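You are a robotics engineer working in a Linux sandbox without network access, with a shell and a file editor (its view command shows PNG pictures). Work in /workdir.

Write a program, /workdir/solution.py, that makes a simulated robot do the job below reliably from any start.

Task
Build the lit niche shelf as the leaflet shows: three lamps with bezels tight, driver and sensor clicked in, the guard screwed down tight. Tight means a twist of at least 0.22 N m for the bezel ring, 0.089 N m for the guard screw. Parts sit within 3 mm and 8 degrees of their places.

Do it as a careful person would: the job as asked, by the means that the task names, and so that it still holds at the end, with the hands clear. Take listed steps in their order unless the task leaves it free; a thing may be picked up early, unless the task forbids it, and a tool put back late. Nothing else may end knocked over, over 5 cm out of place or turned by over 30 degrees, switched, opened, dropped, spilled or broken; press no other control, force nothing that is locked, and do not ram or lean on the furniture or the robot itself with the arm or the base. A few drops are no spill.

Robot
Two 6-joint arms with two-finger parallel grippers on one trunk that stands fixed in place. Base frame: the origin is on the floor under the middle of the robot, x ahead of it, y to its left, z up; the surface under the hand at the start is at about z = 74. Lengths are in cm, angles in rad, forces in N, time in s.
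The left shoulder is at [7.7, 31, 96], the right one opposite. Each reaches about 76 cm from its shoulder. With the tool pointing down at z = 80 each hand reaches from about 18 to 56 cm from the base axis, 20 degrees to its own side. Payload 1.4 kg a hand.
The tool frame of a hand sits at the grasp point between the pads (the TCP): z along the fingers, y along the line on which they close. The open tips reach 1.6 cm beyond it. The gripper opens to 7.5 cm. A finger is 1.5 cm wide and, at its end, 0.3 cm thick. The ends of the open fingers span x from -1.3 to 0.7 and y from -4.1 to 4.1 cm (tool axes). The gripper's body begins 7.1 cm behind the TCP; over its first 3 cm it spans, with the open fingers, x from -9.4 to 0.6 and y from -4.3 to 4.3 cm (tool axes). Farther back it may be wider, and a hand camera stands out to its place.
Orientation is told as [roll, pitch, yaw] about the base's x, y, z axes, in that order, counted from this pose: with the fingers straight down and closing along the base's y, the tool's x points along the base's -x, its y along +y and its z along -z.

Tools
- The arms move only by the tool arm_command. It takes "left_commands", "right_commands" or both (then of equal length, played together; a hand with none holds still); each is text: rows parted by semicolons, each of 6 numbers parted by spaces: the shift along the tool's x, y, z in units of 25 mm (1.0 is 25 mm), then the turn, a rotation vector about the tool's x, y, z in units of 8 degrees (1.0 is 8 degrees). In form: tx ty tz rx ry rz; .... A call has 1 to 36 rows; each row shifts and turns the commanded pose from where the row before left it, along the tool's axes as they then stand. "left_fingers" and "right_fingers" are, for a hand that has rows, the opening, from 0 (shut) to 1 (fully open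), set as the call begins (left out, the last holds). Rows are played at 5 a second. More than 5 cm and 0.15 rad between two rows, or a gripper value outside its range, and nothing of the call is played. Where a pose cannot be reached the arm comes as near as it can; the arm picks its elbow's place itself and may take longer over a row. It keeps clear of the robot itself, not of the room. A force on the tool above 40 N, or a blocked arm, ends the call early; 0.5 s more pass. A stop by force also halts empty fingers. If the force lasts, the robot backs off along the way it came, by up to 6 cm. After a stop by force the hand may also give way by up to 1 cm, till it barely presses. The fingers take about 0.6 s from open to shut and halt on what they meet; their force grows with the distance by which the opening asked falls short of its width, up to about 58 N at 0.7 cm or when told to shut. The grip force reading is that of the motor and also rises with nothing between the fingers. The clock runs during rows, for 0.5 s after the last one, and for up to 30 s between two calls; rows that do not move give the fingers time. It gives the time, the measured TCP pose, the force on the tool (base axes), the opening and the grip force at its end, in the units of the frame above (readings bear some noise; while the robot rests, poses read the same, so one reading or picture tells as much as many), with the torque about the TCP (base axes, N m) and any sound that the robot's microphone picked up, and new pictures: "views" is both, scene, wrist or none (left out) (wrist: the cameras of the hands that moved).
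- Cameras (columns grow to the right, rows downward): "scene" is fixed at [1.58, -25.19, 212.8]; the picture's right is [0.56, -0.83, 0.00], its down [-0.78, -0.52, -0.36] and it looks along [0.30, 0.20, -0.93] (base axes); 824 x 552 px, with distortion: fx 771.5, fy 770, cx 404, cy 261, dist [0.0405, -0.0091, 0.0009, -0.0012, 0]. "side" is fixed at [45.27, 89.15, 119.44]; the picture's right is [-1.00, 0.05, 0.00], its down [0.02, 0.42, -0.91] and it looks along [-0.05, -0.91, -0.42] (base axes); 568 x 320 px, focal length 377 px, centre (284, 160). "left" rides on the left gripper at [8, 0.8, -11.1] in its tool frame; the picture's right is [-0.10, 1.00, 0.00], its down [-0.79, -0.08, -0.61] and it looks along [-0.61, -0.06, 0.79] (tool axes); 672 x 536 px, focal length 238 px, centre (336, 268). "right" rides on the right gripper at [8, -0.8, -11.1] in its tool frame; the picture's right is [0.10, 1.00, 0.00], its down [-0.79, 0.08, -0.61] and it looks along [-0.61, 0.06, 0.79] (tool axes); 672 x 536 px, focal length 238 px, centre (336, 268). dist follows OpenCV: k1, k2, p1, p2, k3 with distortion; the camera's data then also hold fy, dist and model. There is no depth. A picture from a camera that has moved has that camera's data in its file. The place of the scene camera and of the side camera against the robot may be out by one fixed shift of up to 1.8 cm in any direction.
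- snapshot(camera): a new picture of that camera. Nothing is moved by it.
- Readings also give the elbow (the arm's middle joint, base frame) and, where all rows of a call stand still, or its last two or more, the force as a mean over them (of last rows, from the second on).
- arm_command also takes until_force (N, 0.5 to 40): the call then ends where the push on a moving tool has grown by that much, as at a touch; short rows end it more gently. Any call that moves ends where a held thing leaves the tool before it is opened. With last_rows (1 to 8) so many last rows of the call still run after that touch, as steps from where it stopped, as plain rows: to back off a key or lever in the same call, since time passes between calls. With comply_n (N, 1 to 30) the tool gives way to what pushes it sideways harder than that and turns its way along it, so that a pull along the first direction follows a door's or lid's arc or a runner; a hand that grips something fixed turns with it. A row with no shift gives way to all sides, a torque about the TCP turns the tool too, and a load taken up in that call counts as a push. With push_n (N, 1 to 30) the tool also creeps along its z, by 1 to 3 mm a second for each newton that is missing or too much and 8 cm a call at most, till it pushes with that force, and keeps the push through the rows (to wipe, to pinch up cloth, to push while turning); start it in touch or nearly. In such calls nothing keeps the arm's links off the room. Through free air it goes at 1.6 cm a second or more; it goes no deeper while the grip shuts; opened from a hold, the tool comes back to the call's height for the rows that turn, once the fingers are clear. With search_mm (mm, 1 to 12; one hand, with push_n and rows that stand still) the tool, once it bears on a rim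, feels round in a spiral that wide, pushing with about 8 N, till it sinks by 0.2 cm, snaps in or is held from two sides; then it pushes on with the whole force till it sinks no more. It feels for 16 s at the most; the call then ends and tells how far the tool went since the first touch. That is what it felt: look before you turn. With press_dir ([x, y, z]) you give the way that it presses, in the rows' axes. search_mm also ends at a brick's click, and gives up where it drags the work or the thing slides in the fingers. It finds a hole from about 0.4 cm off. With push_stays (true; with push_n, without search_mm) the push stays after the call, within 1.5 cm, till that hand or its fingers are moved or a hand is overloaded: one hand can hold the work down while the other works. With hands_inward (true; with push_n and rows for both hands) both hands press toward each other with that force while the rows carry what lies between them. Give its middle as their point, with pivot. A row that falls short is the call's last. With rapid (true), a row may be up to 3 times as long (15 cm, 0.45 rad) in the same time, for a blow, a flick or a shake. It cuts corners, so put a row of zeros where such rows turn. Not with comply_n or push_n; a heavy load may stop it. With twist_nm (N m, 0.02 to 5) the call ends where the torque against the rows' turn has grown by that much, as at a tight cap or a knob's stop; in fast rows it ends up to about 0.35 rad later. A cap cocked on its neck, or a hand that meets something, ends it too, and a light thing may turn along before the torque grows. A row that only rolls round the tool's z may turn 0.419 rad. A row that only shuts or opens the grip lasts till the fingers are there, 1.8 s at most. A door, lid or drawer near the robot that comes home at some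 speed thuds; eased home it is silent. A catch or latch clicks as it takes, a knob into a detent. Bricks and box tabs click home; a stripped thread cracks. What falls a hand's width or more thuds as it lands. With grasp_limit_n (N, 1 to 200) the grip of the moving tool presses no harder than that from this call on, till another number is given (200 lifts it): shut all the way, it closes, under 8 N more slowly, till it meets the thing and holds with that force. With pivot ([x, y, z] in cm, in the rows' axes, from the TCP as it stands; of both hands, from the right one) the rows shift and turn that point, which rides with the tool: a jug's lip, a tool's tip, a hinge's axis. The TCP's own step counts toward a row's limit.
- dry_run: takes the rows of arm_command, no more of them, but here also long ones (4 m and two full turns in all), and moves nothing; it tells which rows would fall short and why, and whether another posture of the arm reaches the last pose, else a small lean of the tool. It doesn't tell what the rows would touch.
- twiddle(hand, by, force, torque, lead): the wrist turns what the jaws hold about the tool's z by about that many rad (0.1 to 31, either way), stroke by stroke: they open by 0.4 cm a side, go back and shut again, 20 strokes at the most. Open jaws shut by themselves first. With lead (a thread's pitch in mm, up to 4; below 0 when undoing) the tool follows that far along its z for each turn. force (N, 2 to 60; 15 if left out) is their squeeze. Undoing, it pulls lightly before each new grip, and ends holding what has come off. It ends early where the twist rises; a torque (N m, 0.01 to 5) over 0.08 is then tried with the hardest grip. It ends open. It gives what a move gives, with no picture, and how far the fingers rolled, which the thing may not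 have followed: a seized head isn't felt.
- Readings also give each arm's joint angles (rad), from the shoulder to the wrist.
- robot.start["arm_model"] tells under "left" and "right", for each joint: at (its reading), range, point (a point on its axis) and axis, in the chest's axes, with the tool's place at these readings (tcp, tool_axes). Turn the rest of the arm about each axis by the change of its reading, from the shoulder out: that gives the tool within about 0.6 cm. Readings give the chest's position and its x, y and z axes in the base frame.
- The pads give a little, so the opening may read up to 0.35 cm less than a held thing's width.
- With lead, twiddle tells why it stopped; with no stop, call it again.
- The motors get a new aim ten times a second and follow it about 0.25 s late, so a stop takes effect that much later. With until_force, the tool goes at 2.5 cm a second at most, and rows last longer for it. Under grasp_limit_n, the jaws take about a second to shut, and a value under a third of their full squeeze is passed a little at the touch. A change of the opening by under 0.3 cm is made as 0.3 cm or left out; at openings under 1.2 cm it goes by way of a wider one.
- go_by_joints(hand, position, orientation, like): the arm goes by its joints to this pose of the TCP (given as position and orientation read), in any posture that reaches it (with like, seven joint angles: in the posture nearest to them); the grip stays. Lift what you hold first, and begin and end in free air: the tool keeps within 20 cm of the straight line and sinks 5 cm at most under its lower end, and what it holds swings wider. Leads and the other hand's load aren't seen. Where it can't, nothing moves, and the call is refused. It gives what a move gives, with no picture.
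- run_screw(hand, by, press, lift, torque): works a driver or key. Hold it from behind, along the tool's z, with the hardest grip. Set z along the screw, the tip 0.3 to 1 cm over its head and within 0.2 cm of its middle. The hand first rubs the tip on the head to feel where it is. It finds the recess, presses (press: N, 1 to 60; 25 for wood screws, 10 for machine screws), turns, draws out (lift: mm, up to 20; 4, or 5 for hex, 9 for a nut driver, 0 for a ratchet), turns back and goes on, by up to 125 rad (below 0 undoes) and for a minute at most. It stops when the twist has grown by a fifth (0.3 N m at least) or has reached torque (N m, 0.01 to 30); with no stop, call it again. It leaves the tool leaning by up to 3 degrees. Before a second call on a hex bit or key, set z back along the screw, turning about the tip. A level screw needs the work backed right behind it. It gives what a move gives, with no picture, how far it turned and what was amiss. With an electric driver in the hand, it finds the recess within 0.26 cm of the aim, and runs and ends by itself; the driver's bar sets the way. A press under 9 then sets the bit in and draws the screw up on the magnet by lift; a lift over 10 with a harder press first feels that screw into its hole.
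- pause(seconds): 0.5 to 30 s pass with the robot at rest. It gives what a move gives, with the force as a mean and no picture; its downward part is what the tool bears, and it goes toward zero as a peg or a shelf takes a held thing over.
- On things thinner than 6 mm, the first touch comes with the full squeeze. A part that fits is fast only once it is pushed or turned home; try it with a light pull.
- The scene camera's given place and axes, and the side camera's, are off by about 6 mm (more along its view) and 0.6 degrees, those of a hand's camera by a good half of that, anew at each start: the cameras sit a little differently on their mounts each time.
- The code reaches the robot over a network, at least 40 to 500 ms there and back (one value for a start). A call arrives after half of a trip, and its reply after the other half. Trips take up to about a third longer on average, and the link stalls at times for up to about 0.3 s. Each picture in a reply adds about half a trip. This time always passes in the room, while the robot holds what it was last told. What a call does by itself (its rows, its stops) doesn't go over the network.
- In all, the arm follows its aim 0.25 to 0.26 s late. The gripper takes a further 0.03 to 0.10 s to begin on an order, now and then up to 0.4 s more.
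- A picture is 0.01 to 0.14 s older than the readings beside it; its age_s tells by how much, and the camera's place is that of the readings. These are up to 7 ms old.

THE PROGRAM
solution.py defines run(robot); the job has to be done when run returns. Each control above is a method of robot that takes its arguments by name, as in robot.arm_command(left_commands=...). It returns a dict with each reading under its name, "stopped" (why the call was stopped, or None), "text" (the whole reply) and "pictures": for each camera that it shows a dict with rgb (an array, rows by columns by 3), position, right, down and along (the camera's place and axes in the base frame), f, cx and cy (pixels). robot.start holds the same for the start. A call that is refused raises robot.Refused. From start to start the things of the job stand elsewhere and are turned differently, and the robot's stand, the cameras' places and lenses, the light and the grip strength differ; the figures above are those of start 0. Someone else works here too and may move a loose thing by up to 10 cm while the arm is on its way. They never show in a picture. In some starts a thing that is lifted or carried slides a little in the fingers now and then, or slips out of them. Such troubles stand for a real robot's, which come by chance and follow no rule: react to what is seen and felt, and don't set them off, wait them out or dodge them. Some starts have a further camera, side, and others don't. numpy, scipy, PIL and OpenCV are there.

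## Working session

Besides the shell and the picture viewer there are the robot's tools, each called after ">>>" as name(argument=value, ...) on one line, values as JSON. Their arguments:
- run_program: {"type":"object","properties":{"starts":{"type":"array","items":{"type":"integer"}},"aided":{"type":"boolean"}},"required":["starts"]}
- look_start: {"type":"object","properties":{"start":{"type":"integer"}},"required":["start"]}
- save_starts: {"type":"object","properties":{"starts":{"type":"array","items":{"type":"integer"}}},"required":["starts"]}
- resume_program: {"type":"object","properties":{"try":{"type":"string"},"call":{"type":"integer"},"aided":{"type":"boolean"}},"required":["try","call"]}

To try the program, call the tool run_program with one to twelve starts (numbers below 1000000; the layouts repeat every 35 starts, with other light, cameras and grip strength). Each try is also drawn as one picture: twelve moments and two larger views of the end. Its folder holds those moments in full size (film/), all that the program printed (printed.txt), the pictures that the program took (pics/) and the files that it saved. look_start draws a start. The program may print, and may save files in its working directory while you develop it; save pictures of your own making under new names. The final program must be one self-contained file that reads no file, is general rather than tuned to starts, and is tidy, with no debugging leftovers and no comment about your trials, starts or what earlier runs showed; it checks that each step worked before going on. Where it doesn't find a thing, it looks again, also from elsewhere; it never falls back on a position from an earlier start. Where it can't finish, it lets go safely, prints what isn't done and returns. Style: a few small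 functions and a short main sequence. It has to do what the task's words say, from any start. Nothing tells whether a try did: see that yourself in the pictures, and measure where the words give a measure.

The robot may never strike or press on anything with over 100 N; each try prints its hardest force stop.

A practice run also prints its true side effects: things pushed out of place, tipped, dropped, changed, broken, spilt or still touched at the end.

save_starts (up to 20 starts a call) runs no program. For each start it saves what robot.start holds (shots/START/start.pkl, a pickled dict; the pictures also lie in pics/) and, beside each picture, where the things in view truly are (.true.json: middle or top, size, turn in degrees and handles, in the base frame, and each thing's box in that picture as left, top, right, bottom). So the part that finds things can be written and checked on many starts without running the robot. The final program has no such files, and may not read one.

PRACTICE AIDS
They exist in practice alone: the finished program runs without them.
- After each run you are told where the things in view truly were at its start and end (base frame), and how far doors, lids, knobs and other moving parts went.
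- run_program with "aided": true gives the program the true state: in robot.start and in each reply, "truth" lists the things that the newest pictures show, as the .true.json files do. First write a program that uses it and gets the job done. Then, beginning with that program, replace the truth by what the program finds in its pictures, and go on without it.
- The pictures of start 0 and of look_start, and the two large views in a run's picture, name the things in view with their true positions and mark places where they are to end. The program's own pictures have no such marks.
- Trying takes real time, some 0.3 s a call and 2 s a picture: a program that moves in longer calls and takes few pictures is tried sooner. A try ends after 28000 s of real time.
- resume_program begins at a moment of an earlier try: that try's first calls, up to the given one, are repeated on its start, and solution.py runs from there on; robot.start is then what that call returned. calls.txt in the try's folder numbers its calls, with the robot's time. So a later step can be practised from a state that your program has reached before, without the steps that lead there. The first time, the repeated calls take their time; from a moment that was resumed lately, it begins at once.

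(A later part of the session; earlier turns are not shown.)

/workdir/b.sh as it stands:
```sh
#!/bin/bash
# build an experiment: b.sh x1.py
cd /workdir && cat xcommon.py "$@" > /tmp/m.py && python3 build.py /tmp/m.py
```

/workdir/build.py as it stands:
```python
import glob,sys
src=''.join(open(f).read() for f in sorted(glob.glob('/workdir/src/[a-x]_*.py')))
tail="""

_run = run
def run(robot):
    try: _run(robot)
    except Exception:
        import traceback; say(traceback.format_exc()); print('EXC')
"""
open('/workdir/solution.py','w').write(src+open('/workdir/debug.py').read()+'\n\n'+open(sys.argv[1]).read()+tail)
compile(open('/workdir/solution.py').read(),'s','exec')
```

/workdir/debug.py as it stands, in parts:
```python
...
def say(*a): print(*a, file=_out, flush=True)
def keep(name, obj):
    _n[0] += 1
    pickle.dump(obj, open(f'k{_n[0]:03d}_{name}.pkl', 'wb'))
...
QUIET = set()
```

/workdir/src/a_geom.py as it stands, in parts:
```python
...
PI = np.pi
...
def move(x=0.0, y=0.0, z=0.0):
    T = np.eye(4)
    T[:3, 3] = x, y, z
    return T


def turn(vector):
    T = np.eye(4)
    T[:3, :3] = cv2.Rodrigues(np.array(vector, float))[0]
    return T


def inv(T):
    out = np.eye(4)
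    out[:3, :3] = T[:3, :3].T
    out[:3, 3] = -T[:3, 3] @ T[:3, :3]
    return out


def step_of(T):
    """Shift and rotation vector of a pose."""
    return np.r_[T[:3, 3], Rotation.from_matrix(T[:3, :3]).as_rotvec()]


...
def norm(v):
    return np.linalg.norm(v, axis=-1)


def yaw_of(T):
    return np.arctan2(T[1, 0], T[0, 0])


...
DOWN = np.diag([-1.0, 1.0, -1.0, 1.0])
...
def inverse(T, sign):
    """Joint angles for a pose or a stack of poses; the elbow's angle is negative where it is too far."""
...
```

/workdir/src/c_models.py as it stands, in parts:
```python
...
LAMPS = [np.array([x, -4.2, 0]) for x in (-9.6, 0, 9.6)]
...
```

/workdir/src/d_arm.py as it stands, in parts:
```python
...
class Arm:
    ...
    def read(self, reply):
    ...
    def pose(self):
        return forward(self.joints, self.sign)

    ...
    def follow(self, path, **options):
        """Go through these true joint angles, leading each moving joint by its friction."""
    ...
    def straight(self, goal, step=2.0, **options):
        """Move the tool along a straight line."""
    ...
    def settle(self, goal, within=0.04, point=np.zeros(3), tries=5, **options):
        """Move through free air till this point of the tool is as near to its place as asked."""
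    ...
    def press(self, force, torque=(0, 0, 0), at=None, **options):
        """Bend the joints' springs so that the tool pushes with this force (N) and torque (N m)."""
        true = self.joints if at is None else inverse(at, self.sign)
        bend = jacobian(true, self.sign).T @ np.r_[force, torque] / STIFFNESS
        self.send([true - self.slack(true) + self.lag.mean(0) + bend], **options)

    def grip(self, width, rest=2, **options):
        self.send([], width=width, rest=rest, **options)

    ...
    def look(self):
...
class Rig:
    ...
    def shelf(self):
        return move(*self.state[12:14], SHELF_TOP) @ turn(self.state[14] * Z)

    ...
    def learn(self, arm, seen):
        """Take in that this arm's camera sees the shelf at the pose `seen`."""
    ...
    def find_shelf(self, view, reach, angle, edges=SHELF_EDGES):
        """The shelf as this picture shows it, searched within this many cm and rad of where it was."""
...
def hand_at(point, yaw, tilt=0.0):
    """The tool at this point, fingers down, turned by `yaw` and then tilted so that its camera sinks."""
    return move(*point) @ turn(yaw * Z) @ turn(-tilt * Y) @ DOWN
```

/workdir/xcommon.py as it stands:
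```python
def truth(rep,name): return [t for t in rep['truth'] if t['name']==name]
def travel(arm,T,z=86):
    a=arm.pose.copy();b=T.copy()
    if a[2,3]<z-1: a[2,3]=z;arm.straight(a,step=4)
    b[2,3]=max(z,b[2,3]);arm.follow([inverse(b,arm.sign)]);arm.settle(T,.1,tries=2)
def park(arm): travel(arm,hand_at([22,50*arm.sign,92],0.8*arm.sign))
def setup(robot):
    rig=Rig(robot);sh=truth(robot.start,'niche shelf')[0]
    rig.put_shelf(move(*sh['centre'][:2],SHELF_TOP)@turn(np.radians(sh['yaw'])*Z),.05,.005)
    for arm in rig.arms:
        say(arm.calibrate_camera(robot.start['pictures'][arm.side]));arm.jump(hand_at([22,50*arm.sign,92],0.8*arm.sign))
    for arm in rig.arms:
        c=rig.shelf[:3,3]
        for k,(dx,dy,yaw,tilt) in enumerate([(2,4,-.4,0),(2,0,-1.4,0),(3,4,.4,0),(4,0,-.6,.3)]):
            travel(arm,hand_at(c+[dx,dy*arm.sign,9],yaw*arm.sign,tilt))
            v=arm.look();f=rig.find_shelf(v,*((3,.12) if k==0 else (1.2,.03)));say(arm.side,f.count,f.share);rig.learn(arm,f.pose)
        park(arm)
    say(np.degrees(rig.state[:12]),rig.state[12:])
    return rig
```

View /workdir/v/a.png

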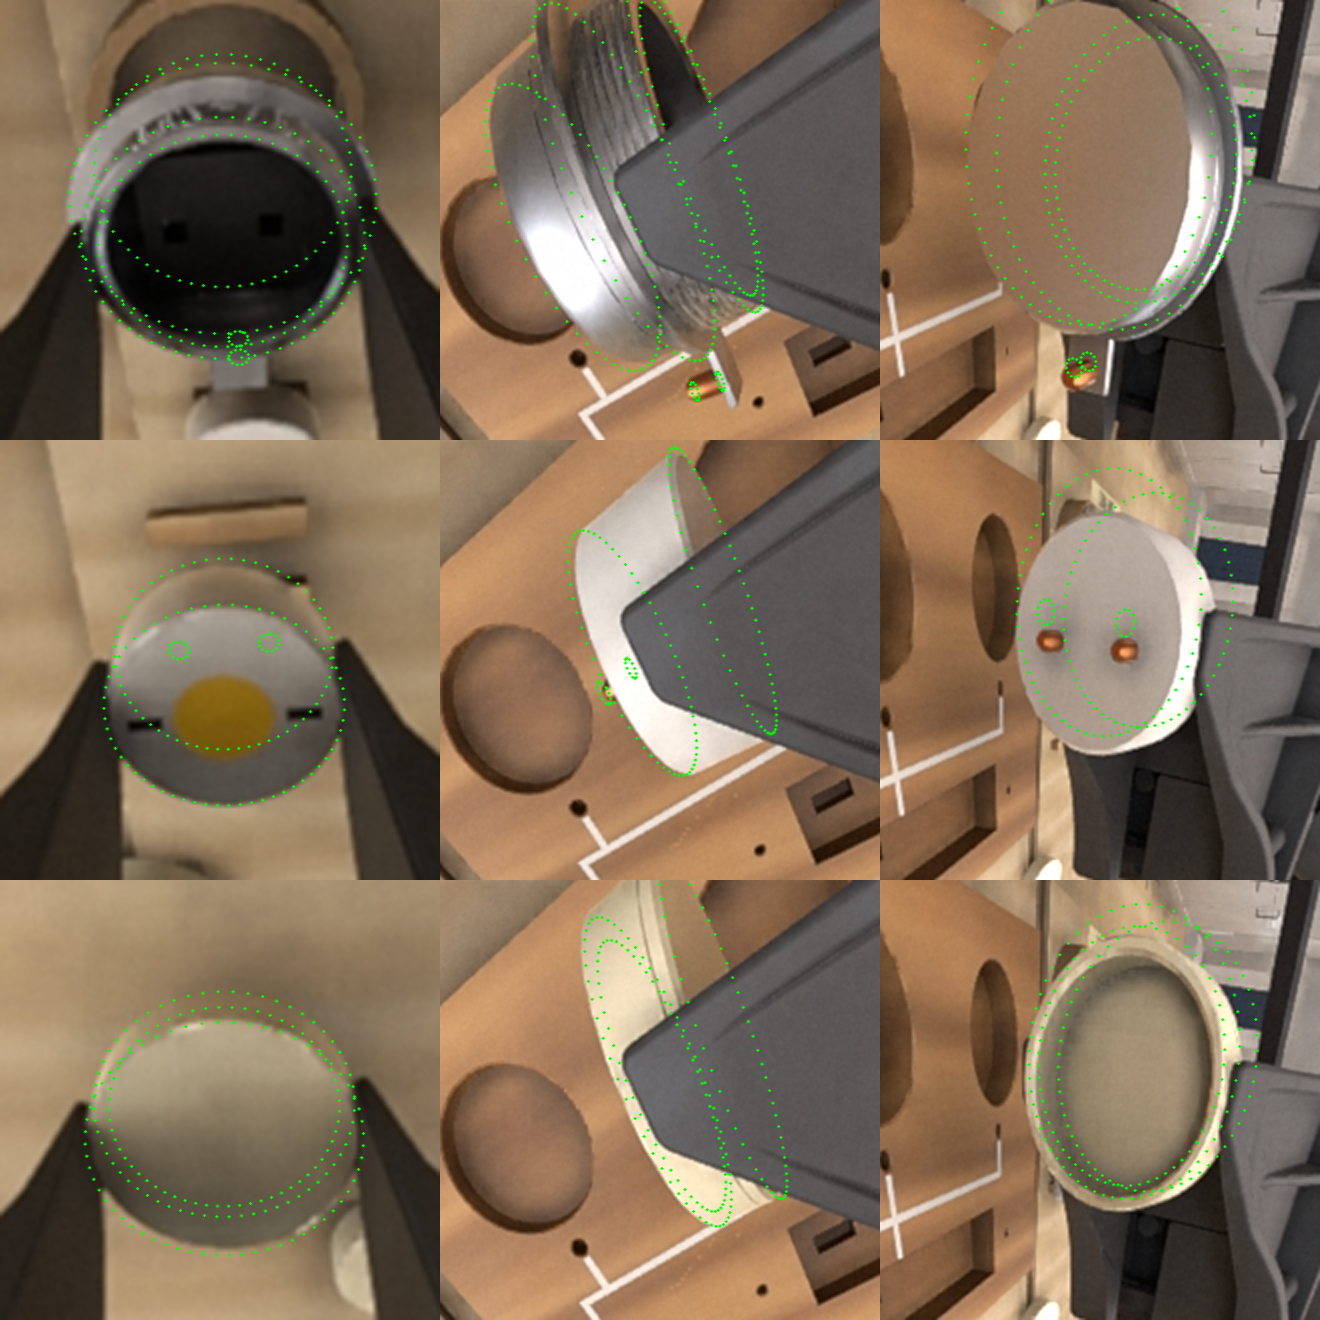

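```bash
cd /workdir && cat >> xcommon.py <<'E'
def find(arm,name,near):
    r=arm.robot.snapshot(camera=arm.side);ts=truth(r,name)
    return min(ts,key=lambda t:norm(np.array(t['centre'][:2])-near[:2]))
def tell(arm,name):
    t=find(arm,name,arm.pose[:3,3]);say('      truth',name,t['centre'],t['yaw'],t['tilt'],t['foot_top_z'])
def pick(arm,name,near,yaw,w,depth,off=0,force=40):
    arm.grip(w);travel(arm,hand_at([*near[:2],83],yaw));t=find(arm,name,np.array(near))
    P=move(*t['centre'][:2],t['foot_top_z'][1])@turn(np.radians(t['yaw'])*Z)@move(y=-off)
    G=hand_at(P[:3,3]+(1.55-depth)*Z,yaw)
    arm.settle(move(z=2)@G,.08);keep(name+'_above',(arm.look().__dict__,arm.pose,P));arm.settle(G,.06);arm.grip(0,rest=6,grasp_limit_n=12);arm.grip(0,rest=3,grasp_limit_n=force)
    held=inv(arm.pose)@P;held[1,3]=0
    say(name,'width',arm.width,'held',held[:3,3]);arm.straight(move(z=4)@arm.pose);keep(name+'_held',(arm.look().__dict__,arm.pose,arm.pose@held))
    return held
def rel(arm,held,S):
    s=step_of(inv(S)@arm.pose@held);return np.r_[s[:3],np.degrees(s[3:])]
E
cat > x2.py <<'E'
def run(robot):
    rig=setup(robot);QUIET.add('settle');L,R=rig.arms;st=robot.start
    held=pick(L,'lamp housing',[26.7,29.7],0,6.5,.75,.65)
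    S=rig.shelf@move(*LAMPS[0])@move(z=1.45)
    travel(L,move(z=3)@S@inv(held))
    v=L.look();f=rig.find_shelf(v,1.2,.03);rig.learn(L,f.pose);keep('hover',(v.__dict__,L.pose,L.pose@held))
    S=rig.shelf@move(*LAMPS[0])@move(z=1.45)
    for d in [(0,0,0),(.1,0,0),(-.1,0,0),(0,.1,0),(0,-.1,0),(.2,0,0),(-.2,0,0),(0,.2,0),(0,-.2,0),(.3,0,0),(0,.3,0),(0,0,.04),(0,0,-.08),(0,0,0)]:
        G=S@move(d[0],d[1])@turn(d[2]*Z)@inv(held)
        L.straight(move(z=2.5)@G);L.settle(move(z=1.55)@G,.05,inv(held)[:3,3]*0);a=rel(L,held,S)
        L.straight(move(z=-1)@G,step=.5,rest=1);say(d,a,rel(L,held,S),L.force);tell(L,'lamp housing')
    L.press([0,0,-10],rest=2);say(rel(L,held,S),L.force);keep('in',(L.look().__dict__,L.pose,L.pose@held))
    L.press([0,0,-20],rest=2);say(rel(L,held,S),L.force);tell(L,'lamp housing')
    L.press([0,0,-1],rest=1);L.grip(6);L.straight(move(z=3)@L.pose);tell(L,'lamp housing');keep('done',(L.look().__dict__,L.pose,S))
E
./b.sh x2.py
```

```text
(no output)
```

>>> run_program(starts=[16], aided=true)

```text
start 16: the program ran to its end; ended at 190 s after 157 calls; force stops 0; side effects: none; picture: runs/012_start16/film.png
truly, at the start (base frame, cm): niche shelf middle [33.7, 4.5, 75.4], turned -88.0 degrees; lamp housing middle [27.3, 47.6, 76.2], turned -90.0 degrees; light module middle [38.0, 45.5, 76.1], turned 177.0 degrees; diffuser middle [52.2, 43.3, 75.1], turned -137.0 degrees; lamp housing middle [27.3, 38.7, 76.2], turned -90.0 degrees; light module middle [37.1, 38.7, 76.2], turned -90.0 degrees; diffuser middle [45.1, 38.7, 75.5], turned -90.0 degrees; lamp housing middle [27.4, 29.7, 76.2], turned -90.0 degrees; light module middle [37.1, 29.7, 76.2], turned -90.0 degrees; diffuser middle [49.3, 26.3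, 75.2], turned -125.0 degrees; driver guard middle [41.2, -25.5, 75.5], turned -89.0 degrees; bezel ring middle [26.0, -17.0, 76.0], turned -90.0 degrees; bezel ring middle [26.0, -26.0, 76.0], turned -90.0 degrees; bezel ring middle [27.9, -34.4, 76.0], turned -167.0 degrees; plug-in driver middle [34.0, -20.8, 76.6], turned -90.0 degrees; touch sensor middle [41.3, -37.6, 76.0], turned -137.0 degrees
truly, at the end (base frame, cm): niche shelf middle [33.7, 4.5, 75.4], turned -88.0 degrees; lamp housing middle [27.3, 47.6, 76.2], turned -90.0 degrees; light module middle [37.9, 45.5, 76.1], turned 177.0 degrees; diffuser middle [52.2, 43.3, 75.1], turned -137.0 degrees; lamp housing middle [27.3, 38.6, 76.2], turned -90.0 degrees; light module middle [37.1, 38.7, 76.2], turned -90.0 degrees; diffuser middle [45.1, 38.7, 75.5], turned -90.0 degrees; lamp housing middle [29.8, 14.0, 76.7], turned -89.0 degrees; light module middle [37.1, 29.7, 76.2], turned -90.0 degrees; diffuser middle [49.3, 26.3, 75.2], turned -125.0 degrees; driver guard middle [41.2, -25.5, 75.5], turned -89.0 degrees; bezel ring middle [26.0, -17.0, 76.0], turned -90.0 degrees; bezel ring middle [26.0, -26.0, 76.0], turned -90.0 degrees; bezel ring middle [27.9, -34.4, 76.0], turned -167.0 degrees; plug-in driver middle [34.0, -20.8, 76.6], turned -90.0 degrees; touch sensor middle [41.3, -37.6, 76.0], turned -137.0 degrees
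```

```bash
cd /workdir && cat > o.sh <<'E'
#!/bin/bash
# print newest out.txt after the setup
d=$(ls -d /workdir/runs/${1:-}* | tail -1); echo $d; sed -n '/^\[/,$p' $d/out.txt | cut -c1-${2:-220}
E
chmod +x o.sh; ./o.sh
```

```text
/workdir/runs/012_start16
[ 0.98  0.15 -0.37  0.27  2.2  -2.11 -0.6   1.21 -1.9   2.21 -0.42 -3.09] [33.65  4.46 -1.54]
lamp housing width 4.84 held [0.07 0.   0.92]
   learn left [-0.05  0.06 -0.02 -0.   -0.    0.  ] [-0.03  0.04 -0.02 -0.   -0.    0.  ]
(0, 0, 0) [-0.01  0.01  1.52  0.02 -0.12  0.1 ] [-0.01 -0.02 -0.35  0.02 -0.06  0.11] [-0.6  1.1  5.3]
      truth lamp housing [29.9, 13.9, 76.7] -88.0 0 [75.4, 78.0]
(0.1, 0, 0) [ 0.11  0.    1.61  0.14 -0.12  0.03] [ 0.05 -0.07 -0.35 -0.09  0.04  0.03] [-0.6  1.8  4.2]
      truth lamp housing [29.9, 13.9, 76.7] -88.0 0 [75.4, 78.0]
(-0.1, 0, 0) [-0.13  0.03  1.55  0.07 -0.    0.23] [-0.03 -0.03 -0.37  0.02 -0.17 -0.06] [-1.1  0.9  7.3]
      truth lamp housing [29.8, 14.0, 76.7] -88.0 0 [75.4, 78.0]
(0, 0.1, 0) [0.01 0.1  1.48 0.01 0.11 0.15] [-0.01 -0.08 -0.33 -0.38 -0.02  0.03] [0.3 0.4 3.3]
      truth lamp housing [29.8, 14.0, 76.7] -89.0 0 [75.4, 78.0]
(0, -0.1, 0) [ 0.08 -0.04  1.57  0.14 -0.12 -0.02] [-0.07 -0.02 -0.38 -0.1  -0.01  0.03] [-0.4  0.   5.9]
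      truth lamp housing [29.9, 14.0, 76.7] -89.0 0 [75.4, 78.0]
(0.2, 0, 0) [ 0.23 -0.01  1.61 -0.09 -0.01 -0.17] [ 0.22 -0.04  0.79 -0.21 -0.01 -0.26] [-1.1  2.4 14. ]
      truth lamp housing [29.9, 13.7, 78.0] -89.0 2 [76.7, 79.4]
(-0.2, 0, 0) [-0.22  0.03  1.53  0.18  0.12  0.05] [-0.14  0.   -0.37  0.13 -0.11  0.02] [0.5 0.1 5.6]
      truth lamp housing [29.9, 14.0, 76.8] -89.0 2 [75.4, 78.2]
(0, 0.2, 0) [-0.    0.21  1.62  0.18 -0.22 -0.14] [-0.11  0.02 -0.41 -0.52  0.16 -0.17] [-0.4 -1.2  4.7]
      truth lamp housing [29.9, 14.0, 76.8] -89.0 1 [75.4, 78.1]
(0, -0.2, 0) [ 0.02 -0.25  1.57 -0.21 -0.02 -0.12] [-0.06 -0.09 -0.42  0.3   0.28 -0.02] [-1.1  0.5  5.1]
      truth lamp housing [29.8, 14.0, 76.8] -89.0 1 [75.4, 78.1]
(0.3, 0, 0) [ 0.38 -0.    1.57 -0.08 -0.13 -0.03] [ 0.29 -0.12  0.81  0.04 -0.13 -0.  ] [-4.2  3.1 14.3]
      truth lamp housing [29.8, 13.6, 78.0] -89.0 1 [76.7, 79.4]
(0, 0.3, 0) [-0.03  0.3   1.48 -0.01  0.45  0.11] [ 0.05  0.18  0.66 -0.5  -0.63 -0.13] [-0.5  0.4 12.3]
      truth lamp housing [30.2, 13.9, 78.0] -90.0 6 [76.3, 79.7]
(0, 0, 0.04) [ 0.17 -0.08  1.52  0.21 -0.05  2.29] [-0.04 -0.08 -0.4  -0.45  0.05  1.98] [-0.2 -0.3  3.4]
      truth lamp housing [29.8, 13.9, 76.9] -87.0 2 [75.4, 78.3]
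(0, 0, -0.08) [ 0.05  0.08  1.58  0.17  0.07 -4.59] [-0.05 -0.2  -0.05 -0.52 -0.2  -4.66] [-1.8  0.9  7.6]
      truth lamp housing [29.8, 13.9, 77.3] -95.0 7 [75.5, 79.0]
(0, 0, 0) [ 0.07  0.02  1.56  0.02 -0.12 -0.08] [-0.02 -0.16 -0.17 -0.67  0.25 -0.  ] [-0.3  1.8  7.7]
      truth lamp housing [29.8, 13.9, 77.1] -90.0 7 [75.4, 78.9]
[-0.09 -0.13 -0.19 -0.74  0.53  0.08] [-1.7  0.5  8.7]
[-0.15 -0.13 -0.28 -0.69  0.75  0.33] [-0.9  1.3 17.8]
      truth lamp housing [29.8, 14.0, 77.1] -89.0 6 [75.4, 78.8]
      truth lamp housing [29.8, 14.0, 76.7] -89.0 0 [75.4, 78.0]
```

```bash
cd /workdir && cat >> xcommon.py <<'E'
def hover(rig,L,held,Sl,h,name):
    S=rig.shelf@Sl
    travel(L,move(z=h+1.5)@S@inv(held))
    v=L.look();f=rig.find_shelf(v,1.2,.03);rig.learn(L,f.pose);keep(name+'_hover',(v.__dict__,L.pose,L.pose@held))
    return rig.shelf@Sl
def release(L,name,S,w):
    L.press([0,0,-1],rest=1);L.grip(w);L.straight(move(z=3)@L.pose);tell(L,name);keep(name+'_done',(L.look().__dict__,L.pose,S))
def put(rig,L,held,Sl,h,name,w,ds=[(0,0,0)],forces=(10,)):
    S=hover(rig,L,held,Sl,h,name)
    for k,d in enumerate(ds):
        G=S@move(d[0],d[1])@turn(d[2]*Z)@inv(held)
        if k: L.straight(move(z=h+1)@G)
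        L.settle(move(z=h)@G,.05);a=rel(L,held,S)
        L.straight(move(z=-.6)@G,step=.5,rest=1);say(d,a,rel(L,held,S),L.force);tell(L,name)
    for f in forces:
        L.press([0,0,-f],rest=2);say('press',f,rel(L,held,S),L.force);tell(L,name)
    keep(name+'_in',(L.look().__dict__,L.pose,L.pose@held))
    if w: release(L,name,S,w)
    return S
E
cat > x3.py <<'E'
def run(robot):
    rig=setup(robot);QUIET.update(['settle','learn']);L,R=rig.arms;st=robot.start
    C=move(*LAMPS[0])
    held=pick(L,'lamp housing',[26.7,29.7],0,6.5,.75,.65);put(rig,L,held,C@move(z=1.2),1.75,'lamp housing',6)
    held=pick(L,'light module',[37.1,29.7],0,6,.75);put(rig,L,held,C@move(z=2.2),1.7,'light module',5.5,[(0,0,0),(0,0,.1),(.15,0,0),(0,.15,0),(0,0,0)],(5,10,15,20,30))
    held=pick(L,'diffuser',[45.1,38.7],0,6.5,.8);put(rig,L,held,C@move(z=2.4),1.4,'diffuser',6,[(0,0,0),(.15,0,0),(0,.15,0),(0,0,0)],(5,10,20))
    park(L)
    held=pick(R,'bezel ring',[26,-17],0,7.5,1.4);held=held@turn(PI/4*Z*0)
    S=put(rig,R,held,C@move(z=2.6),2.6,'bezel ring',0,[(0,0,0)],(5,))
    keep('rig',(None,rig.state,rig.doubt,L.mount,R.mount,held))
    for k in range(3):
        r=robot.twiddle(hand='right',by=6.28,force=20,torque=.3,lead=2);say(r['text']);tell(R,'bezel ring')
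E
./b.sh x3.py
```

```text
(no output)
```

>>> run_program(starts=[16], aided=true)

```text
start 16: the program ran to its end; ended at 252 s after 216 calls; force stops 0; side effects: niche bezel0 is still touched; picture: runs/013_start16/film.png
truly, at the start (base frame, cm): niche shelf middle [33.7, 4.5, 75.4], turned -88.0 degrees; lamp housing middle [27.3, 47.6, 76.2], turned -90.0 degrees; light module middle [38.0, 45.5, 76.1], turned 177.0 degrees; diffuser middle [52.2, 43.3, 75.1], turned -137.0 degrees; lamp housing middle [27.3, 38.7, 76.2], turned -90.0 degrees; light module middle [37.1, 38.7, 76.2], turned -90.0 degrees; diffuser middle [45.1, 38.7, 75.5], turned -90.0 degrees; lamp housing middle [27.4, 29.7, 76.2], turned -90.0 degrees; light module middle [37.1, 29.7, 76.2], turned -90.0 degrees; diffuser middle [49.3, 26.3, 75.2], turned -125.0 degrees; driver guard middle [41.2, -25.5, 75.5], turned -89.0 degrees; bezel ring middle [26.0, -17.0, 76.0], turned -90.0 degrees; bezel ring middle [26.0, -26.0, 76.0], turned -90.0 degrees; bezel ring middle [27.9, -34.4, 76.0], turned -167.0 degrees; plug-in driver middle [34.0, -20.8, 76.6], turned -90.0 degrees; touch sensor middle [41.3, -37.6, 76.0], turned -137.0 degrees
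truly, at the end (base frame, cm): niche shelf middle [33.7, 4.5, 75.4], turned -88.0 degrees; lamp housing middle [27.3, 47.6, 76.2], turned -90.0 degrees; light module middle [37.9, 45.4, 76.1], turned 177.0 degrees; diffuser middle [52.2, 43.3, 75.1], turned -136.0 degrees; lamp housing middle [27.3, 38.6, 76.2], turned -90.0 degrees; light module middle [37.1, 38.6, 76.2], turned -90.0 degrees; diffuser middle [28.8, 13.9, 79.2], turned -85.0 degrees; lamp housing middle [29.8, 14.0, 76.7], turned -89.0 degrees; light module middle [29.1, 14.0, 78.3], turned -85.0 degrees; diffuser middle [49.3, 26.3, 75.2], turned -125.0 degrees; driver guard middle [41.2, -25.5, 75.5], turned -89.0 degrees; bezel ring middle [33.1, -4.2, 99.3], turned -89.0 degrees; bezel ring middle [26.0, -26.0, 76.0], turned -90.0 degrees; bezel ring middle [27.9, -34.4, 76.0], turned -167.0 degrees; plug-in driver middle [34.0, -20.8, 76.6], turned -90.0 degrees; touch sensor middle [41.3, -37.6, 76.0], turned -137.0 degrees
EXC
```

```bash
cd /workdir && ./o.sh "" 400 | grep -v '^left_\|^chest\|right_elbow\|right_joint'
```

```text
/workdir/runs/013_start16
[ 0.98  0.16 -0.45  0.3   2.23 -2.13 -0.65  1.21 -1.93  2.2  -0.48 -3.11] [33.64  4.47 -1.54]
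lamp housing width 4.88 held [0.01 0.   0.81]
(0, 0, 0) [-0.01  0.04  1.68 -0.07  0.04  0.04] [ 0.02 -0.05 -0.06 -0.24  0.03 -0.05] [-0.2  0.7  4.9]
      truth lamp housing [29.9, 13.9, 76.7] -88.0 0 [75.4, 78.0]
press 10 [-0.02 -0.04 -0.13 -0.19  0.15 -0.1 ] [-0.8  0.   9.1]
      truth lamp housing [29.9, 13.9, 76.7] -88.0 0 [75.4, 78.0]
      truth lamp housing [29.9, 13.9, 76.7] -88.0 0 [75.4, 78.0]
light module width 4.1 held [0.11 0.   1.01]
(0, 0, 0) [-0.01 -0.04  1.71  0.17  0.1   0.03] [-0.06 -0.07  0.03 -0.23  0.27  0.13] [-0.9 -0.1  4.8]
      truth light module [29.3, 14.0, 77.8] -88.0 2 [76.5, 79.1]
(0, 0, 0.1) [-0.04  0.    1.72 -0.08  0.1   5.82] [-0.03 -0.09  0.47 -0.07 -0.23  5.43] [-0.3  1.   9. ]
      truth light module [29.3, 14.0, 78.3] -83.0 3 [76.9, 79.6]
(0.15, 0, 0) [ 0.16  0.01  1.64  0.07 -0.01  0.03] [ 0.22  0.1   0.73  0.3  -0.23  0.07] [-1.1  1.3  8.7]
      truth light module [29.5, 13.7, 78.5] -89.0 3 [77.2, 79.9]
(0, 0.15, 0) [-0.01  0.18  1.69 -0.   -0.01  0.15] [ 0.14  0.35  0.8   0.16 -0.11 -0.06] [ 0.1 -0.5  9.7]
      truth light module [29.8, 13.8, 78.6] -89.0 4 [77.2, 80.0]
(0, 0, 0) [-0.04 -0.03  1.65 -0.06  0.11 -0.16] [ 0.12  0.06  0.69 -0.11 -0.18 -0.12] [-1.   1.5  6.4]
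      truth light module [29.5, 13.8, 78.5] -89.0 4 [77.0, 79.9]
press 5 [ 0.1   0.09  0.73 -0.   -0.23 -0.13] [ 0.3 -1.   3.6]
      truth light module [29.5, 13.8, 78.5] -89.0 5 [77.0, 79.9]
press 10 [ 0.04  0.11  0.68 -0.12 -0.12 -0.25] [-0.8 -0.3  7.8]
      truth light module [29.5, 13.8, 78.5] -89.0 5 [77.0, 79.9]
press 15 [ 0.02  0.13  0.61 -0.13 -0.   -0.25] [ 0.7  0.1 13. ]
      truth light module [29.5, 13.8, 78.5] -89.0 5 [77.0, 79.9]
press 20 [ 0.01  0.12  0.56 -0.13 -0.   -0.34] [-1.5  1.5 17.4]
      truth light module [29.5, 13.8, 78.5] -89.0 5 [77.0, 79.9]
press 30 [ 0.    0.08  0.48 -0.13 -0.11 -0.53] [-0.2  1.5 26.6]
      truth light module [29.5, 13.8, 78.4] -90.0 6 [77.0, 79.9]
      truth light module [29.1, 13.9, 78.3] -88.0 15 [76.6, 80.0]
diffuser width 4.76 held [-0.12  0.    0.61]
(0, 0, 0) [ 0.    0.01  1.43 -0.08  0.19  0.24] [ 0.08 -0.04  1.04 -0.55 -0.1  -0.41] [-0.9  1.1 11.8]
      truth diffuser [29.2, 13.9, 79.6] -88.0 1 [79.0, 80.3]
(0.15, 0, 0) [ 0.14 -0.08  1.37 -0.25 -0.04 -0.09] [ 0.1  -0.06  1.07 -0.25  0.18  0.01] [-1.   2.  12.9]
      truth diffuser [29.2, 13.9, 79.6] -88.0 1 [79.0, 80.3]
(0, 0.15, 0) [-0.02  0.16  1.37 -0.03 -0.03 -0.01] [ 0.08  0.18  1.2  -0.13 -0.2   0.14] [-1.9  2.1 13.7]
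      truth diffuser [29.5, 14.0, 79.8] -88.0 2 [79.1, 80.5]
(0, 0, 0) [-0.02  0.04  1.34  0.16 -0.03  0.36] [ 0.01  0.02  1.08  0.04 -0.2  -0.02] [-2.3  3.4 12.6]
      truth diffuser [29.3, 13.9, 79.7] -88.0 2 [79.0, 80.4]
press 5 [ 0.02  0.05  1.15 -0.02 -0.14 -0.04] [-0.5  0.8  4.1]
      truth diffuser [29.3, 13.9, 79.7] -88.0 2 [79.0, 80.4]
press 10 [ 0.    0.09  1.1   0.03 -0.03 -0.03] [-0.2 -0.4  9.1]
      truth diffuser [29.3, 13.9, 79.7] -88.0 2 [79.0, 80.4]
press 20 [-0.06  0.09  1.02  0.14  0.09 -0.03] [-0.9 -0.7 17.8]
      truth diffuser [29.3, 13.9, 79.7] -88.0 2 [79.0, 80.4]
      truth diffuser [28.8, 13.9, 79.2] -85.0 15 [78.0, 80.4]
bezel ring width 5.66 held [-0.15  0.    0.04]
   ! 252.2 right ['right hand out of reach, approached as far as the arm can: row 7 (row 7: joint 4 at its end (1 is at the shoulder); short by 0.9 cm and 0.0 rad)']
Traceback (most recent call last):
  File "solution.py", line 618, in run
    try: _run(robot)
         ~~~~^^^^^^^
  File "solution.py", line 610, in run
    S=put(rig,R,held,C@move(z=2.6),2.6,'bezel ring',0,[(0,0,0)],(5,))
  File "solution.py", line 591, in put
    S=hover(rig,L,held,Sl,h,name)
  File "solution.py", line 585, in hover
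    travel(L,move(z=h+1.5)@S@inv(held))
    ~~~~~~^^^^^^^^^^^^^^^^^^^^^^^^^^^^^
  File "solution.py", line 553, in travel
    b[2,3]=max(z,b[2,3]);arm.follow([inverse(b,arm.sign)]);arm.settle(T,.1,tries=2)
                         ~~~~~~~~~~^^^^^^^^^^^^^^^^^^^^^^^
  File "solution.py", line 411, in follow
    self.send(aims, **options)
    ~~~~~~~~~^^^^^^^^^^^^^^^^^
  File "solution.py", line 399, in send
    raise Trouble(f"the {self.side} arm was stopped")
<run_path>.Trouble: the right arm was stopped
```

```bash
cd /workdir && sed -i 's/LAMPS\[0\]/LAMPS[1]/; s/\[(0,0,0),(0,0,.1),(.15,0,0),(0,.15,0),(0,0,0)\]/[(0,0,0)]/; s/\[(0,0,0),(.15,0,0),(0,.15,0),(0,0,0)\]/[(0,0,0)]/' x3.py && sed -i 's/off=0,force=40/off=0,force=58/' xcommon.py && ./b.sh x3.py
```

```text
(no output)
```

>>> run_program(starts=[16], aided=true)

```text
start 16: the program ran to its end; ended at 404 s after 186 calls; force stops 0; side effects: none; picture: runs/014_start16/film.png
truly, at the start (base frame, cm): niche shelf middle [33.7, 4.5, 75.4], turned -88.0 degrees; lamp housing middle [27.3, 47.6, 76.2], turned -90.0 degrees; light module middle [38.0, 45.5, 76.1], turned 177.0 degrees; diffuser middle [52.2, 43.3, 75.1], turned -137.0 degrees; lamp housing middle [27.3, 38.7, 76.2], turned -90.0 degrees; light module middle [37.1, 38.7, 76.2], turned -90.0 degrees; diffuser middle [45.1, 38.7, 75.5], turned -90.0 degrees; lamp housing middle [27.4, 29.7, 76.2], turned -90.0 degrees; light module middle [37.1, 29.7, 76.2], turned -90.0 degrees; diffuser middle [49.3, 26.3, 75.2], turned -125.0 degrees; driver guard middle [41.2, -25.5, 75.5], turned -89.0 degrees; bezel ring middle [26.0, -17.0, 76.0], turned -90.0 degrees; bezel ring middle [26.0, -26.0, 76.0], turned -90.0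 degrees; bezel ring middle [27.9, -34.4, 76.0], turned -167.0 degrees; plug-in driver middle [34.0, -20.8, 76.6], turned -90.0 degrees; touch sensor middle [41.3, -37.6, 76.0], turned -137.0 degrees
truly, at the end (base frame, cm): niche shelf middle [34.3, 4.7, 75.4], turned -88.0 degrees; lamp housing middle [27.3, 47.6, 76.2], turned -90.0 degrees; light module middle [37.9, 45.5, 76.1], turned 177.0 degrees; diffuser middle [52.2, 43.3, 75.1], turned -137.0 degrees; lamp housing middle [27.3, 38.6, 76.2], turned -90.0 degrees; light module middle [37.1, 38.7, 76.2], turned -90.0 degrees; diffuser middle [46.5, 46.3, 75.5], turned -90.0 degrees; lamp housing middle [30.8, 4.6, 76.7], turned -90.0 degrees; light module middle [30.1, 4.6, 77.7], turned -90.0 degrees; diffuser middle [49.3, 26.3, 75.2], turned -125.0 degrees; driver guard middle [41.2, -25.5, 75.5], turned -90.0 degrees; bezel ring middle [30.1, 4.6, 78.8], turned -130.0 degrees; bezel ring middle [26.0, -26.0, 76.0], turned -90.0 degrees; bezel ring middle [27.9, -34.4, 76.0], turned -167.0 degrees; plug-in driver middle [34.0, -20.8, 76.6], turned -90.0 degrees; touch sensor middle [41.3, -37.6, 76.0], turned -137.0 degrees
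```

```bash
cd /workdir && ./o.sh "" 600 | grep -v '^left_\|^chest\|right_elbow\|right_joint'
```

```text
/workdir/runs/014_start16
[ 0.96  0.13 -0.37  0.23  2.14 -2.24 -0.63  1.2  -1.88  2.16 -0.49 -3.05] [33.64  4.48 -1.54]
lamp housing width 4.84 held [-0.11  0.    0.73]
(0, 0, 0) [-0.14 -0.02  1.75 -0.13  0.22  0.14] [-0.03 -0.    1.22  0.16  0.06 -0.12] [-1.7  2.8 10.1]
      truth lamp housing [30.4, 4.5, 78.1] -89.0 1 [76.7, 79.4]
press 10 [-0.15  0.11  1.21  0.54  0.59 -0.13] [ 0.2 -0.7  9.7]
      truth lamp housing [30.4, 4.5, 78.0] -89.0 1 [76.7, 79.4]
      truth lamp housing [30.2, 4.3, 76.7] -88.0 0 [75.4, 78.0]
light module width 4.06 held [0.14 0.   0.89]
(0, 0, 0) [ 0.01  0.03  1.77 -0.02  0.08  0.12] [-0.02 -0.04 -0.06 -0.19 -0.09  0.1 ] [ 1.3 -0.2  4.9]
      truth light module [29.6, 4.4, 77.7] -88.0 0 [76.5, 78.9]
press 5 [-0.01 -0.07 -0.07 -0.18 -0.21  0.1 ] [ 0.4 -0.9  5. ]
      truth light module [29.6, 4.4, 77.7] -88.0 0 [76.5, 78.9]
press 10 [-0.07 -0.05 -0.12 -0.08 -0.08 -0.07] [ 1.5 -0.4  9.4]
      truth light module [29.6, 4.4, 77.7] -88.0 0 [76.5, 78.9]
press 15 [-0.08 -0.06 -0.17 -0.08 -0.08 -0.07] [ 0.4 -0.8 15.5]
      truth light module [29.6, 4.4, 77.7] -88.0 0 [76.5, 78.9]
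press 20 [-0.09 -0.05 -0.22 -0.08 -0.02 -0.19] [ 0.6  0.7 18.9]
      truth light module [29.6, 4.4, 77.7] -88.0 0 [76.5, 78.9]
press 30 [-0.26 -0.15 -0.42 -0.21  0.31 -0.14] [-0.8  0.  28.7]
      truth light module [29.6, 4.4, 77.7] -88.0 0 [76.5, 78.9]
      truth light module [29.5, 4.4, 77.7] -88.0 0 [76.5, 78.9]
diffuser width 0.0 held [0.54 0.   1.5 ]
(0, 0, 0) [-0.03 -0.07  1.32 -0.17  0.19 -0.14] [-0.11 -0.11 -0.17 -0.22  0.07  0.01] [ 0.9 -1.5  3.8]
      truth diffuser [49.3, 26.3, 75.2] -125.0 16 [73.8, 76.7]
press 5 [-0.16 -0.09 -0.2  -0.11  0.19  0.01] [ 2.7 -2.2  6. ]
      truth diffuser [49.3, 26.3, 75.2] -125.0 16 [73.8, 76.7]
press 10 [-0.17 -0.08 -0.24 -0.06  0.19 -0.  ] [ 0.3 -0.4  9.7]
      truth diffuser [49.3, 26.3, 75.2] -125.0 16 [73.8, 76.7]
press 20 [-0.2  -0.08 -0.36 -0.06  0.3   0.04] [ 0.5 -1.5 19.1]
      truth diffuser [49.3, 26.3, 75.2] -125.0 16 [73.8, 76.7]
      truth diffuser [49.3, 26.3, 75.2] -125.0 16 [73.8, 76.7]
bezel ring width 5.62 held [0.11 0.   0.22]
(0, 0, 0) [-0.12  0.08  2.56  0.13  0.15  0.04] [-0.14  0.07  0.75  0.31  0.36  0.07] [2.  1.5 6.5]
      truth bezel ring [29.9, 4.3, 79.2] -88.0 0 [78.0, 80.3]
press 5 [-0.07  0.09  0.74  0.54  0.3   0.07] [-0.8 -0.7  5.1]
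      truth bezel ring [29.9, 4.3, 79.2] -88.0 0 [78.0, 80.3]
time_s: 282.7
right_position: [29.66, 5.29, 78.78]
right_orientation: [0.0, -0.004, -1.164]
right_contact_force: [-1.0, -0.3, 0.8]
right_mean force: [-0.24, 0.4, 0.94]
right_ft_torque: [-0.03, 0.05, 0.03]
right_width: 7.49
right_grasp_force: 0.1
fingers rolled: 0.75
strokes: 4
      truth bezel ring [29.7, 4.5, 78.8] -127.0 0 [77.6, 79.9]
time_s: 343.8
right_position: [29.8, 5.1, 78.75]
right_orientation: [-0.007, -0.005, -1.166]
right_contact_force: [-0.2, 0.0, -0.3]
right_mean force: [-0.93, -0.05, 0.91]
right_ft_torque: [0.0, 0.03, -0.01]
right_width: 7.49
right_grasp_force: 0.0
fingers rolled: 0.052
strokes: 3
      truth bezel ring [29.9, 4.6, 78.8] -127.0 0 [77.6, 79.9]
time_s: 403.8
right_position: [30.11, 5.19, 78.77]
right_orientation: [-0.005, -0.003, -1.175]
right_contact_force: [0.4, 0.7, 0.6]
right_mean force: [0.36, 0.8, -0.27]
right_ft_torque: [-0.02, 0.01, 0.01]
right_width: 7.45
right_grasp_force: 0.0
fingers rolled: 0.052
strokes: 3
      truth bezel ring [30.1, 4.6, 78.8] -130.0 0 [77.6, 79.9]
```

```bash
cd /workdir && python3 - <<'E'
s=open('xcommon.py').read()
s=s.replace("""    arm.grip(w);travel(arm,hand_at([*near[:2],83],yaw));t=find(arm,name,np.array(near))
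""","""    arm.grip(w);near=np.array(near)
    for _ in range(4):
        travel(arm,hand_at([*near[:2],81],yaw));t=find(arm,name,near)
        if norm(near[:2]-t['centre'][:2])<1: break
        near=np.array(t['centre']);say('moved',near)
""")
s=s.replace("ts=truth(r,name)\n","ts=truth(r,name)\n    if not ts or min(norm(np.array(t['centre'][:2])-near[:2]) for t in ts)>3: ts=ts+truth(arm.robot.snapshot(camera='scene'),name)\n")
s+='''
def stroke(arm,c,y0,y1,grip,w,push=0.4,step=.1):
    arm.grip(w);arm.follow([inverse(hand_at(c,y),arm.sign) for y in np.linspace(yaw_of(arm.pose@DOWN),y0,6)[1:]]);arm.settle(hand_at(c,y0),.08,tries=2)
    arm.grip(0,rest=6,grasp_limit_n=grip);g=arm.reply[arm.side+'_grasp_force']
    arm.follow([inverse(hand_at(c-push*Z,y),arm.sign) for y in np.linspace(y0,y1,int(abs(y1-y0)/step)+2)[1:]],rest=1)
    say('stroke',arm.reply['time_s'],'grip',g,'w',arm.width,'lag',(arm.aim-arm.q)*1000,'tq',arm.reply[arm.side+'_ft_torque'],arm.force,'at',arm.pose[:3,3]-c)
'''
open('xcommon.py','w').write(s)
s=open('x3.py').read()
s=s[:s.index("    for k in range(3):")]+'''    c=R.pose[:3,3].copy();c[:2]=S[:2,3];c[2]+=.1
    for k in range(16):
        stroke(R,c,1.9,1.9-1.57,10,6.6);t=find(R,'bezel ring',c);say('    ',t['centre'],t['yaw'],t['tilt'],t['foot_top_z'],find(R,'niche shelf',c)['yaw'])
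        c[2]=t['foot_top_z'][1]+.15
'''
s=s.replace("[(0,0,0)],(5,10,15,20,30)","[(0,0,0)],(5,)").replace("[(0,0,0)],(5,10,20)","[(0,0,0)],(5,)")
open('x3.py','w').write(s)
E
./b.sh x3.py
```

```text
(no output)
```

>>> run_program(starts=[16], aided=true)

```text
start 16: the program ran to its end; ended at 151 s after 122 calls; force stops 0; side effects: none; picture: runs/015_start16/film.png
truly, at the start (base frame, cm): niche shelf middle [33.7, 4.5, 75.4], turned -88.0 degrees; lamp housing middle [27.3, 47.6, 76.2], turned -90.0 degrees; light module middle [38.0, 45.5, 76.1], turned 177.0 degrees; diffuser middle [52.2, 43.3, 75.1], turned -137.0 degrees; lamp housing middle [27.3, 38.7, 76.2], turned -90.0 degrees; light module middle [37.1, 38.7, 76.2], turned -90.0 degrees; diffuser middle [45.1, 38.7, 75.5], turned -90.0 degrees; lamp housing middle [27.4, 29.7, 76.2], turned -90.0 degrees; light module middle [37.1, 29.7, 76.2], turned -90.0 degrees; diffuser middle [49.3, 26.3, 75.2], turned -125.0 degrees; driver guard middle [41.2, -25.5, 75.5], turned -89.0 degrees; bezel ring middle [26.0, -17.0, 76.0], turned -90.0 degrees; bezel ring middle [26.0, -26.0, 76.0], turned -90.0 degrees; bezel ring middle [27.9, -34.4, 76.0], turned -167.0 degrees; plug-in driver middle [34.0, -20.8, 76.6], turned -90.0 degrees; touch sensor middle [41.3, -37.6, 76.0], turned -137.0 degrees
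truly, at the end (base frame, cm): niche shelf middle [33.7, 4.5, 75.4], turned -88.0 degrees; lamp housing middle [27.3, 47.6, 76.2], turned -90.0 degrees; light module middle [37.9, 45.5, 76.1], turned 177.0 degrees; diffuser middle [52.2, 43.3, 75.1], turned -137.0 degrees; lamp housing middle [27.3, 38.6, 76.2], turned -90.0 degrees; light module middle [37.1, 38.7, 76.2], turned -90.0 degrees; diffuser middle [42.5, 30.2, 75.5], turned -93.0 degrees; lamp housing middle [30.2, 4.4, 76.7], turned -88.0 degrees; light module middle [29.6, 4.4, 77.7], turned -88.0 degrees; diffuser middle [49.3, 26.3, 75.2], turned -125.0 degrees; driver guard middle [41.2, -25.5, 75.5], turned -89.0 degrees; bezel ring middle [26.0, -17.0, 76.0], turned -90.0 degrees; bezel ring middle [26.0, -26.0, 76.0], turned -90.0 degrees; bezel ring middle [27.9, -34.4, 76.0], turned -167.0 degrees; plug-in driver middle [34.0, -20.8, 76.6], turned -90.0 degrees; touch sensor middle [41.3, -37.6, 76.0], turned -137.0 degrees
EXC
```

```bash
cd /workdir && ./o.sh "" 600 | grep -v '^left_\|^chest\|right_elbow\|right_joint'
```

```text
/workdir/runs/015_start16
[ 0.95  0.1  -0.33  0.22  2.21 -2.04 -0.54  1.19 -1.76  2.11 -0.4  -3.15] [33.64  4.46 -1.54]
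lamp housing width 4.84 held [0.05 0.   0.77]
(0, 0, 0) [-0.02 -0.02  1.74 -0.03  0.13  0.05] [ 0.05 -0.06 -0.07 -0.14 -0.16  0.05] [-0.9  0.3  3.1]
      truth lamp housing [30.2, 4.4, 76.7] -88.0 0 [75.4, 78.0]
press 10 [ 0.01 -0.03 -0.15 -0.03 -0.04  0.05] [-1.5  1.1  9. ]
      truth lamp housing [30.2, 4.4, 76.7] -88.0 0 [75.4, 78.0]
      truth lamp housing [30.2, 4.4, 76.7] -88.0 0 [75.4, 78.0]
light module width 4.1 held [0.04 0.   0.79]
(0, 0, 0) [-0.    0.03  1.68  0.24  0.05  0.11] [ 0.01 -0.06 -0.04 -0.23  0.15 -0.02] [-0.4  0.8  3.8]
      truth light module [29.6, 4.4, 77.7] -88.0 1 [76.5, 78.9]
press 5 [-0.   -0.06 -0.06 -0.23  0.15 -0.15] [-0.9  1.2  4.5]
      truth light module [29.6, 4.4, 77.7] -88.0 1 [76.5, 78.9]
      truth light module [29.6, 4.4, 77.7] -88.0 0 [76.5, 78.9]
moved [52.2 43.3 75.1]
   ! 151.2 left ['left hand out of reach, approached as far as the arm can: row 3 (row 3: joint 4 at its end (1 is at the shoulder); short by 0.8 cm and 0.0 rad)']
Traceback (most recent call last):
  File "solution.py", line 631, in run
    try: _run(robot)
         ~~~~^^^^^^^
  File "solution.py", line 618, in run
    held=pick(L,'diffuser',[45.1,38.7],0,6.5,.8);put(rig,L,held,C@move(z=2.4),1.4,'diffuser',6,[(0,0,0)],(5,))
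  File "solution.py", line 577, in pick
    travel(arm,hand_at([*near[:2],81],yaw));t=find(arm,name,near)
    ~~~~~~^^^^^^^^^^^^^^^^^^^^^^^^^^^^^^^^^
  File "solution.py", line 553, in travel
    b[2,3]=max(z,b[2,3]);arm.follow([inverse(b,arm.sign)]);arm.settle(T,.1,tries=2)
                         ~~~~~~~~~~^^^^^^^^^^^^^^^^^^^^^^^
  File "solution.py", line 411, in follow
    self.send(aims, **options)
    ~~~~~~~~~^^^^^^^^^^^^^^^^^
  File "solution.py", line 399, in send
    raise Trouble(f"the {self.side} arm was stopped")
<run_path>.Trouble: the left arm was stopped
```

```bash
cd /workdir && python3 - <<'E'
s=open('xcommon.py').read()
s=s.replace("return min(ts,key=lambda t:norm(np.array(t['centre'][:2])-near[:2]))","return min(ts,key=lambda t:norm(np.array(t['centre'][:2])-near[:2])+(20 if t['tilt']>8 and t['centre'][2]<76.5 else 0))")
open('xcommon.py','w').write(s)
E
./b.sh x3.py
```

```text
(no output)
```

>>> run_program(starts=[16], aided=true)

```text
start 16: the program ran to its end; ended at 407 s after 279 calls; force stops 0; side effects: niche bezel0 is still touched; picture: runs/016_start16/film.png
truly, at the start (base frame, cm): niche shelf middle [33.7, 4.5, 75.4], turned -88.0 degrees; lamp housing middle [27.3, 47.6, 76.2], turned -90.0 degrees; light module middle [38.0, 45.5, 76.1], turned 177.0 degrees; diffuser middle [52.2, 43.3, 75.1], turned -137.0 degrees; lamp housing middle [27.3, 38.7, 76.2], turned -90.0 degrees; light module middle [37.1, 38.7, 76.2], turned -90.0 degrees; diffuser middle [45.1, 38.7, 75.5], turned -90.0 degrees; lamp housing middle [27.4, 29.7, 76.2], turned -90.0 degrees; light module middle [37.1, 29.7, 76.2], turned -90.0 degrees; diffuser middle [49.3, 26.3, 75.2], turned -125.0 degrees; driver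 guard middle [41.2, -25.5, 75.5], turned -89.0 degrees; bezel ring middle [26.0, -17.0, 76.0], turned -90.0 degrees; bezel ring middle [26.0, -26.0, 76.0], turned -90.0 degrees; bezel ring middle [27.9, -34.4, 76.0], turned -167.0 degrees; plug-in driver middle [34.0, -20.8, 76.6], turned -90.0 degrees; touch sensor middle [41.3, -37.6, 76.0], turned -137.0 degrees
truly, at the end (base frame, cm): niche shelf middle [33.6, 4.4, 75.4], turned -88.0 degrees; lamp housing middle [27.3, 47.6, 76.2], turned -90.0 degrees; light module middle [38.0, 45.5, 76.1], turned 177.0 degrees; diffuser middle [52.2, 43.3, 75.1], turned -137.0 degrees; lamp housing middle [27.3, 38.6, 76.2], turned -90.0 degrees; light module middle [37.1, 38.7, 76.2], turned -90.0 degrees; diffuser middle [29.4, 4.2, 78.6], turned -87.0 degrees; lamp housing middle [30.1, 4.3, 76.7], turned -88.0 degrees; light module middle [29.4, 4.3, 77.7], turned -88.0 degrees; diffuser middle [49.3, 26.3, 75.2], turned -125.0 degrees; driver guard middle [41.2, -25.5, 75.5], turned -90.0 degrees; bezel ring middle [29.4, 4.3, 78.3], turned -100.0 degrees; bezel ring middle [26.0, -26.0, 76.0], turned -90.0 degrees; bezel ring middle [27.9, -34.4, 76.0], turned -167.0 degrees; plug-in driver middle [34.0, -20.8, 76.6], turned -90.0 degrees; touch sensor middle [41.3, -37.6, 76.0], turned -137.0 degrees
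EXC
```

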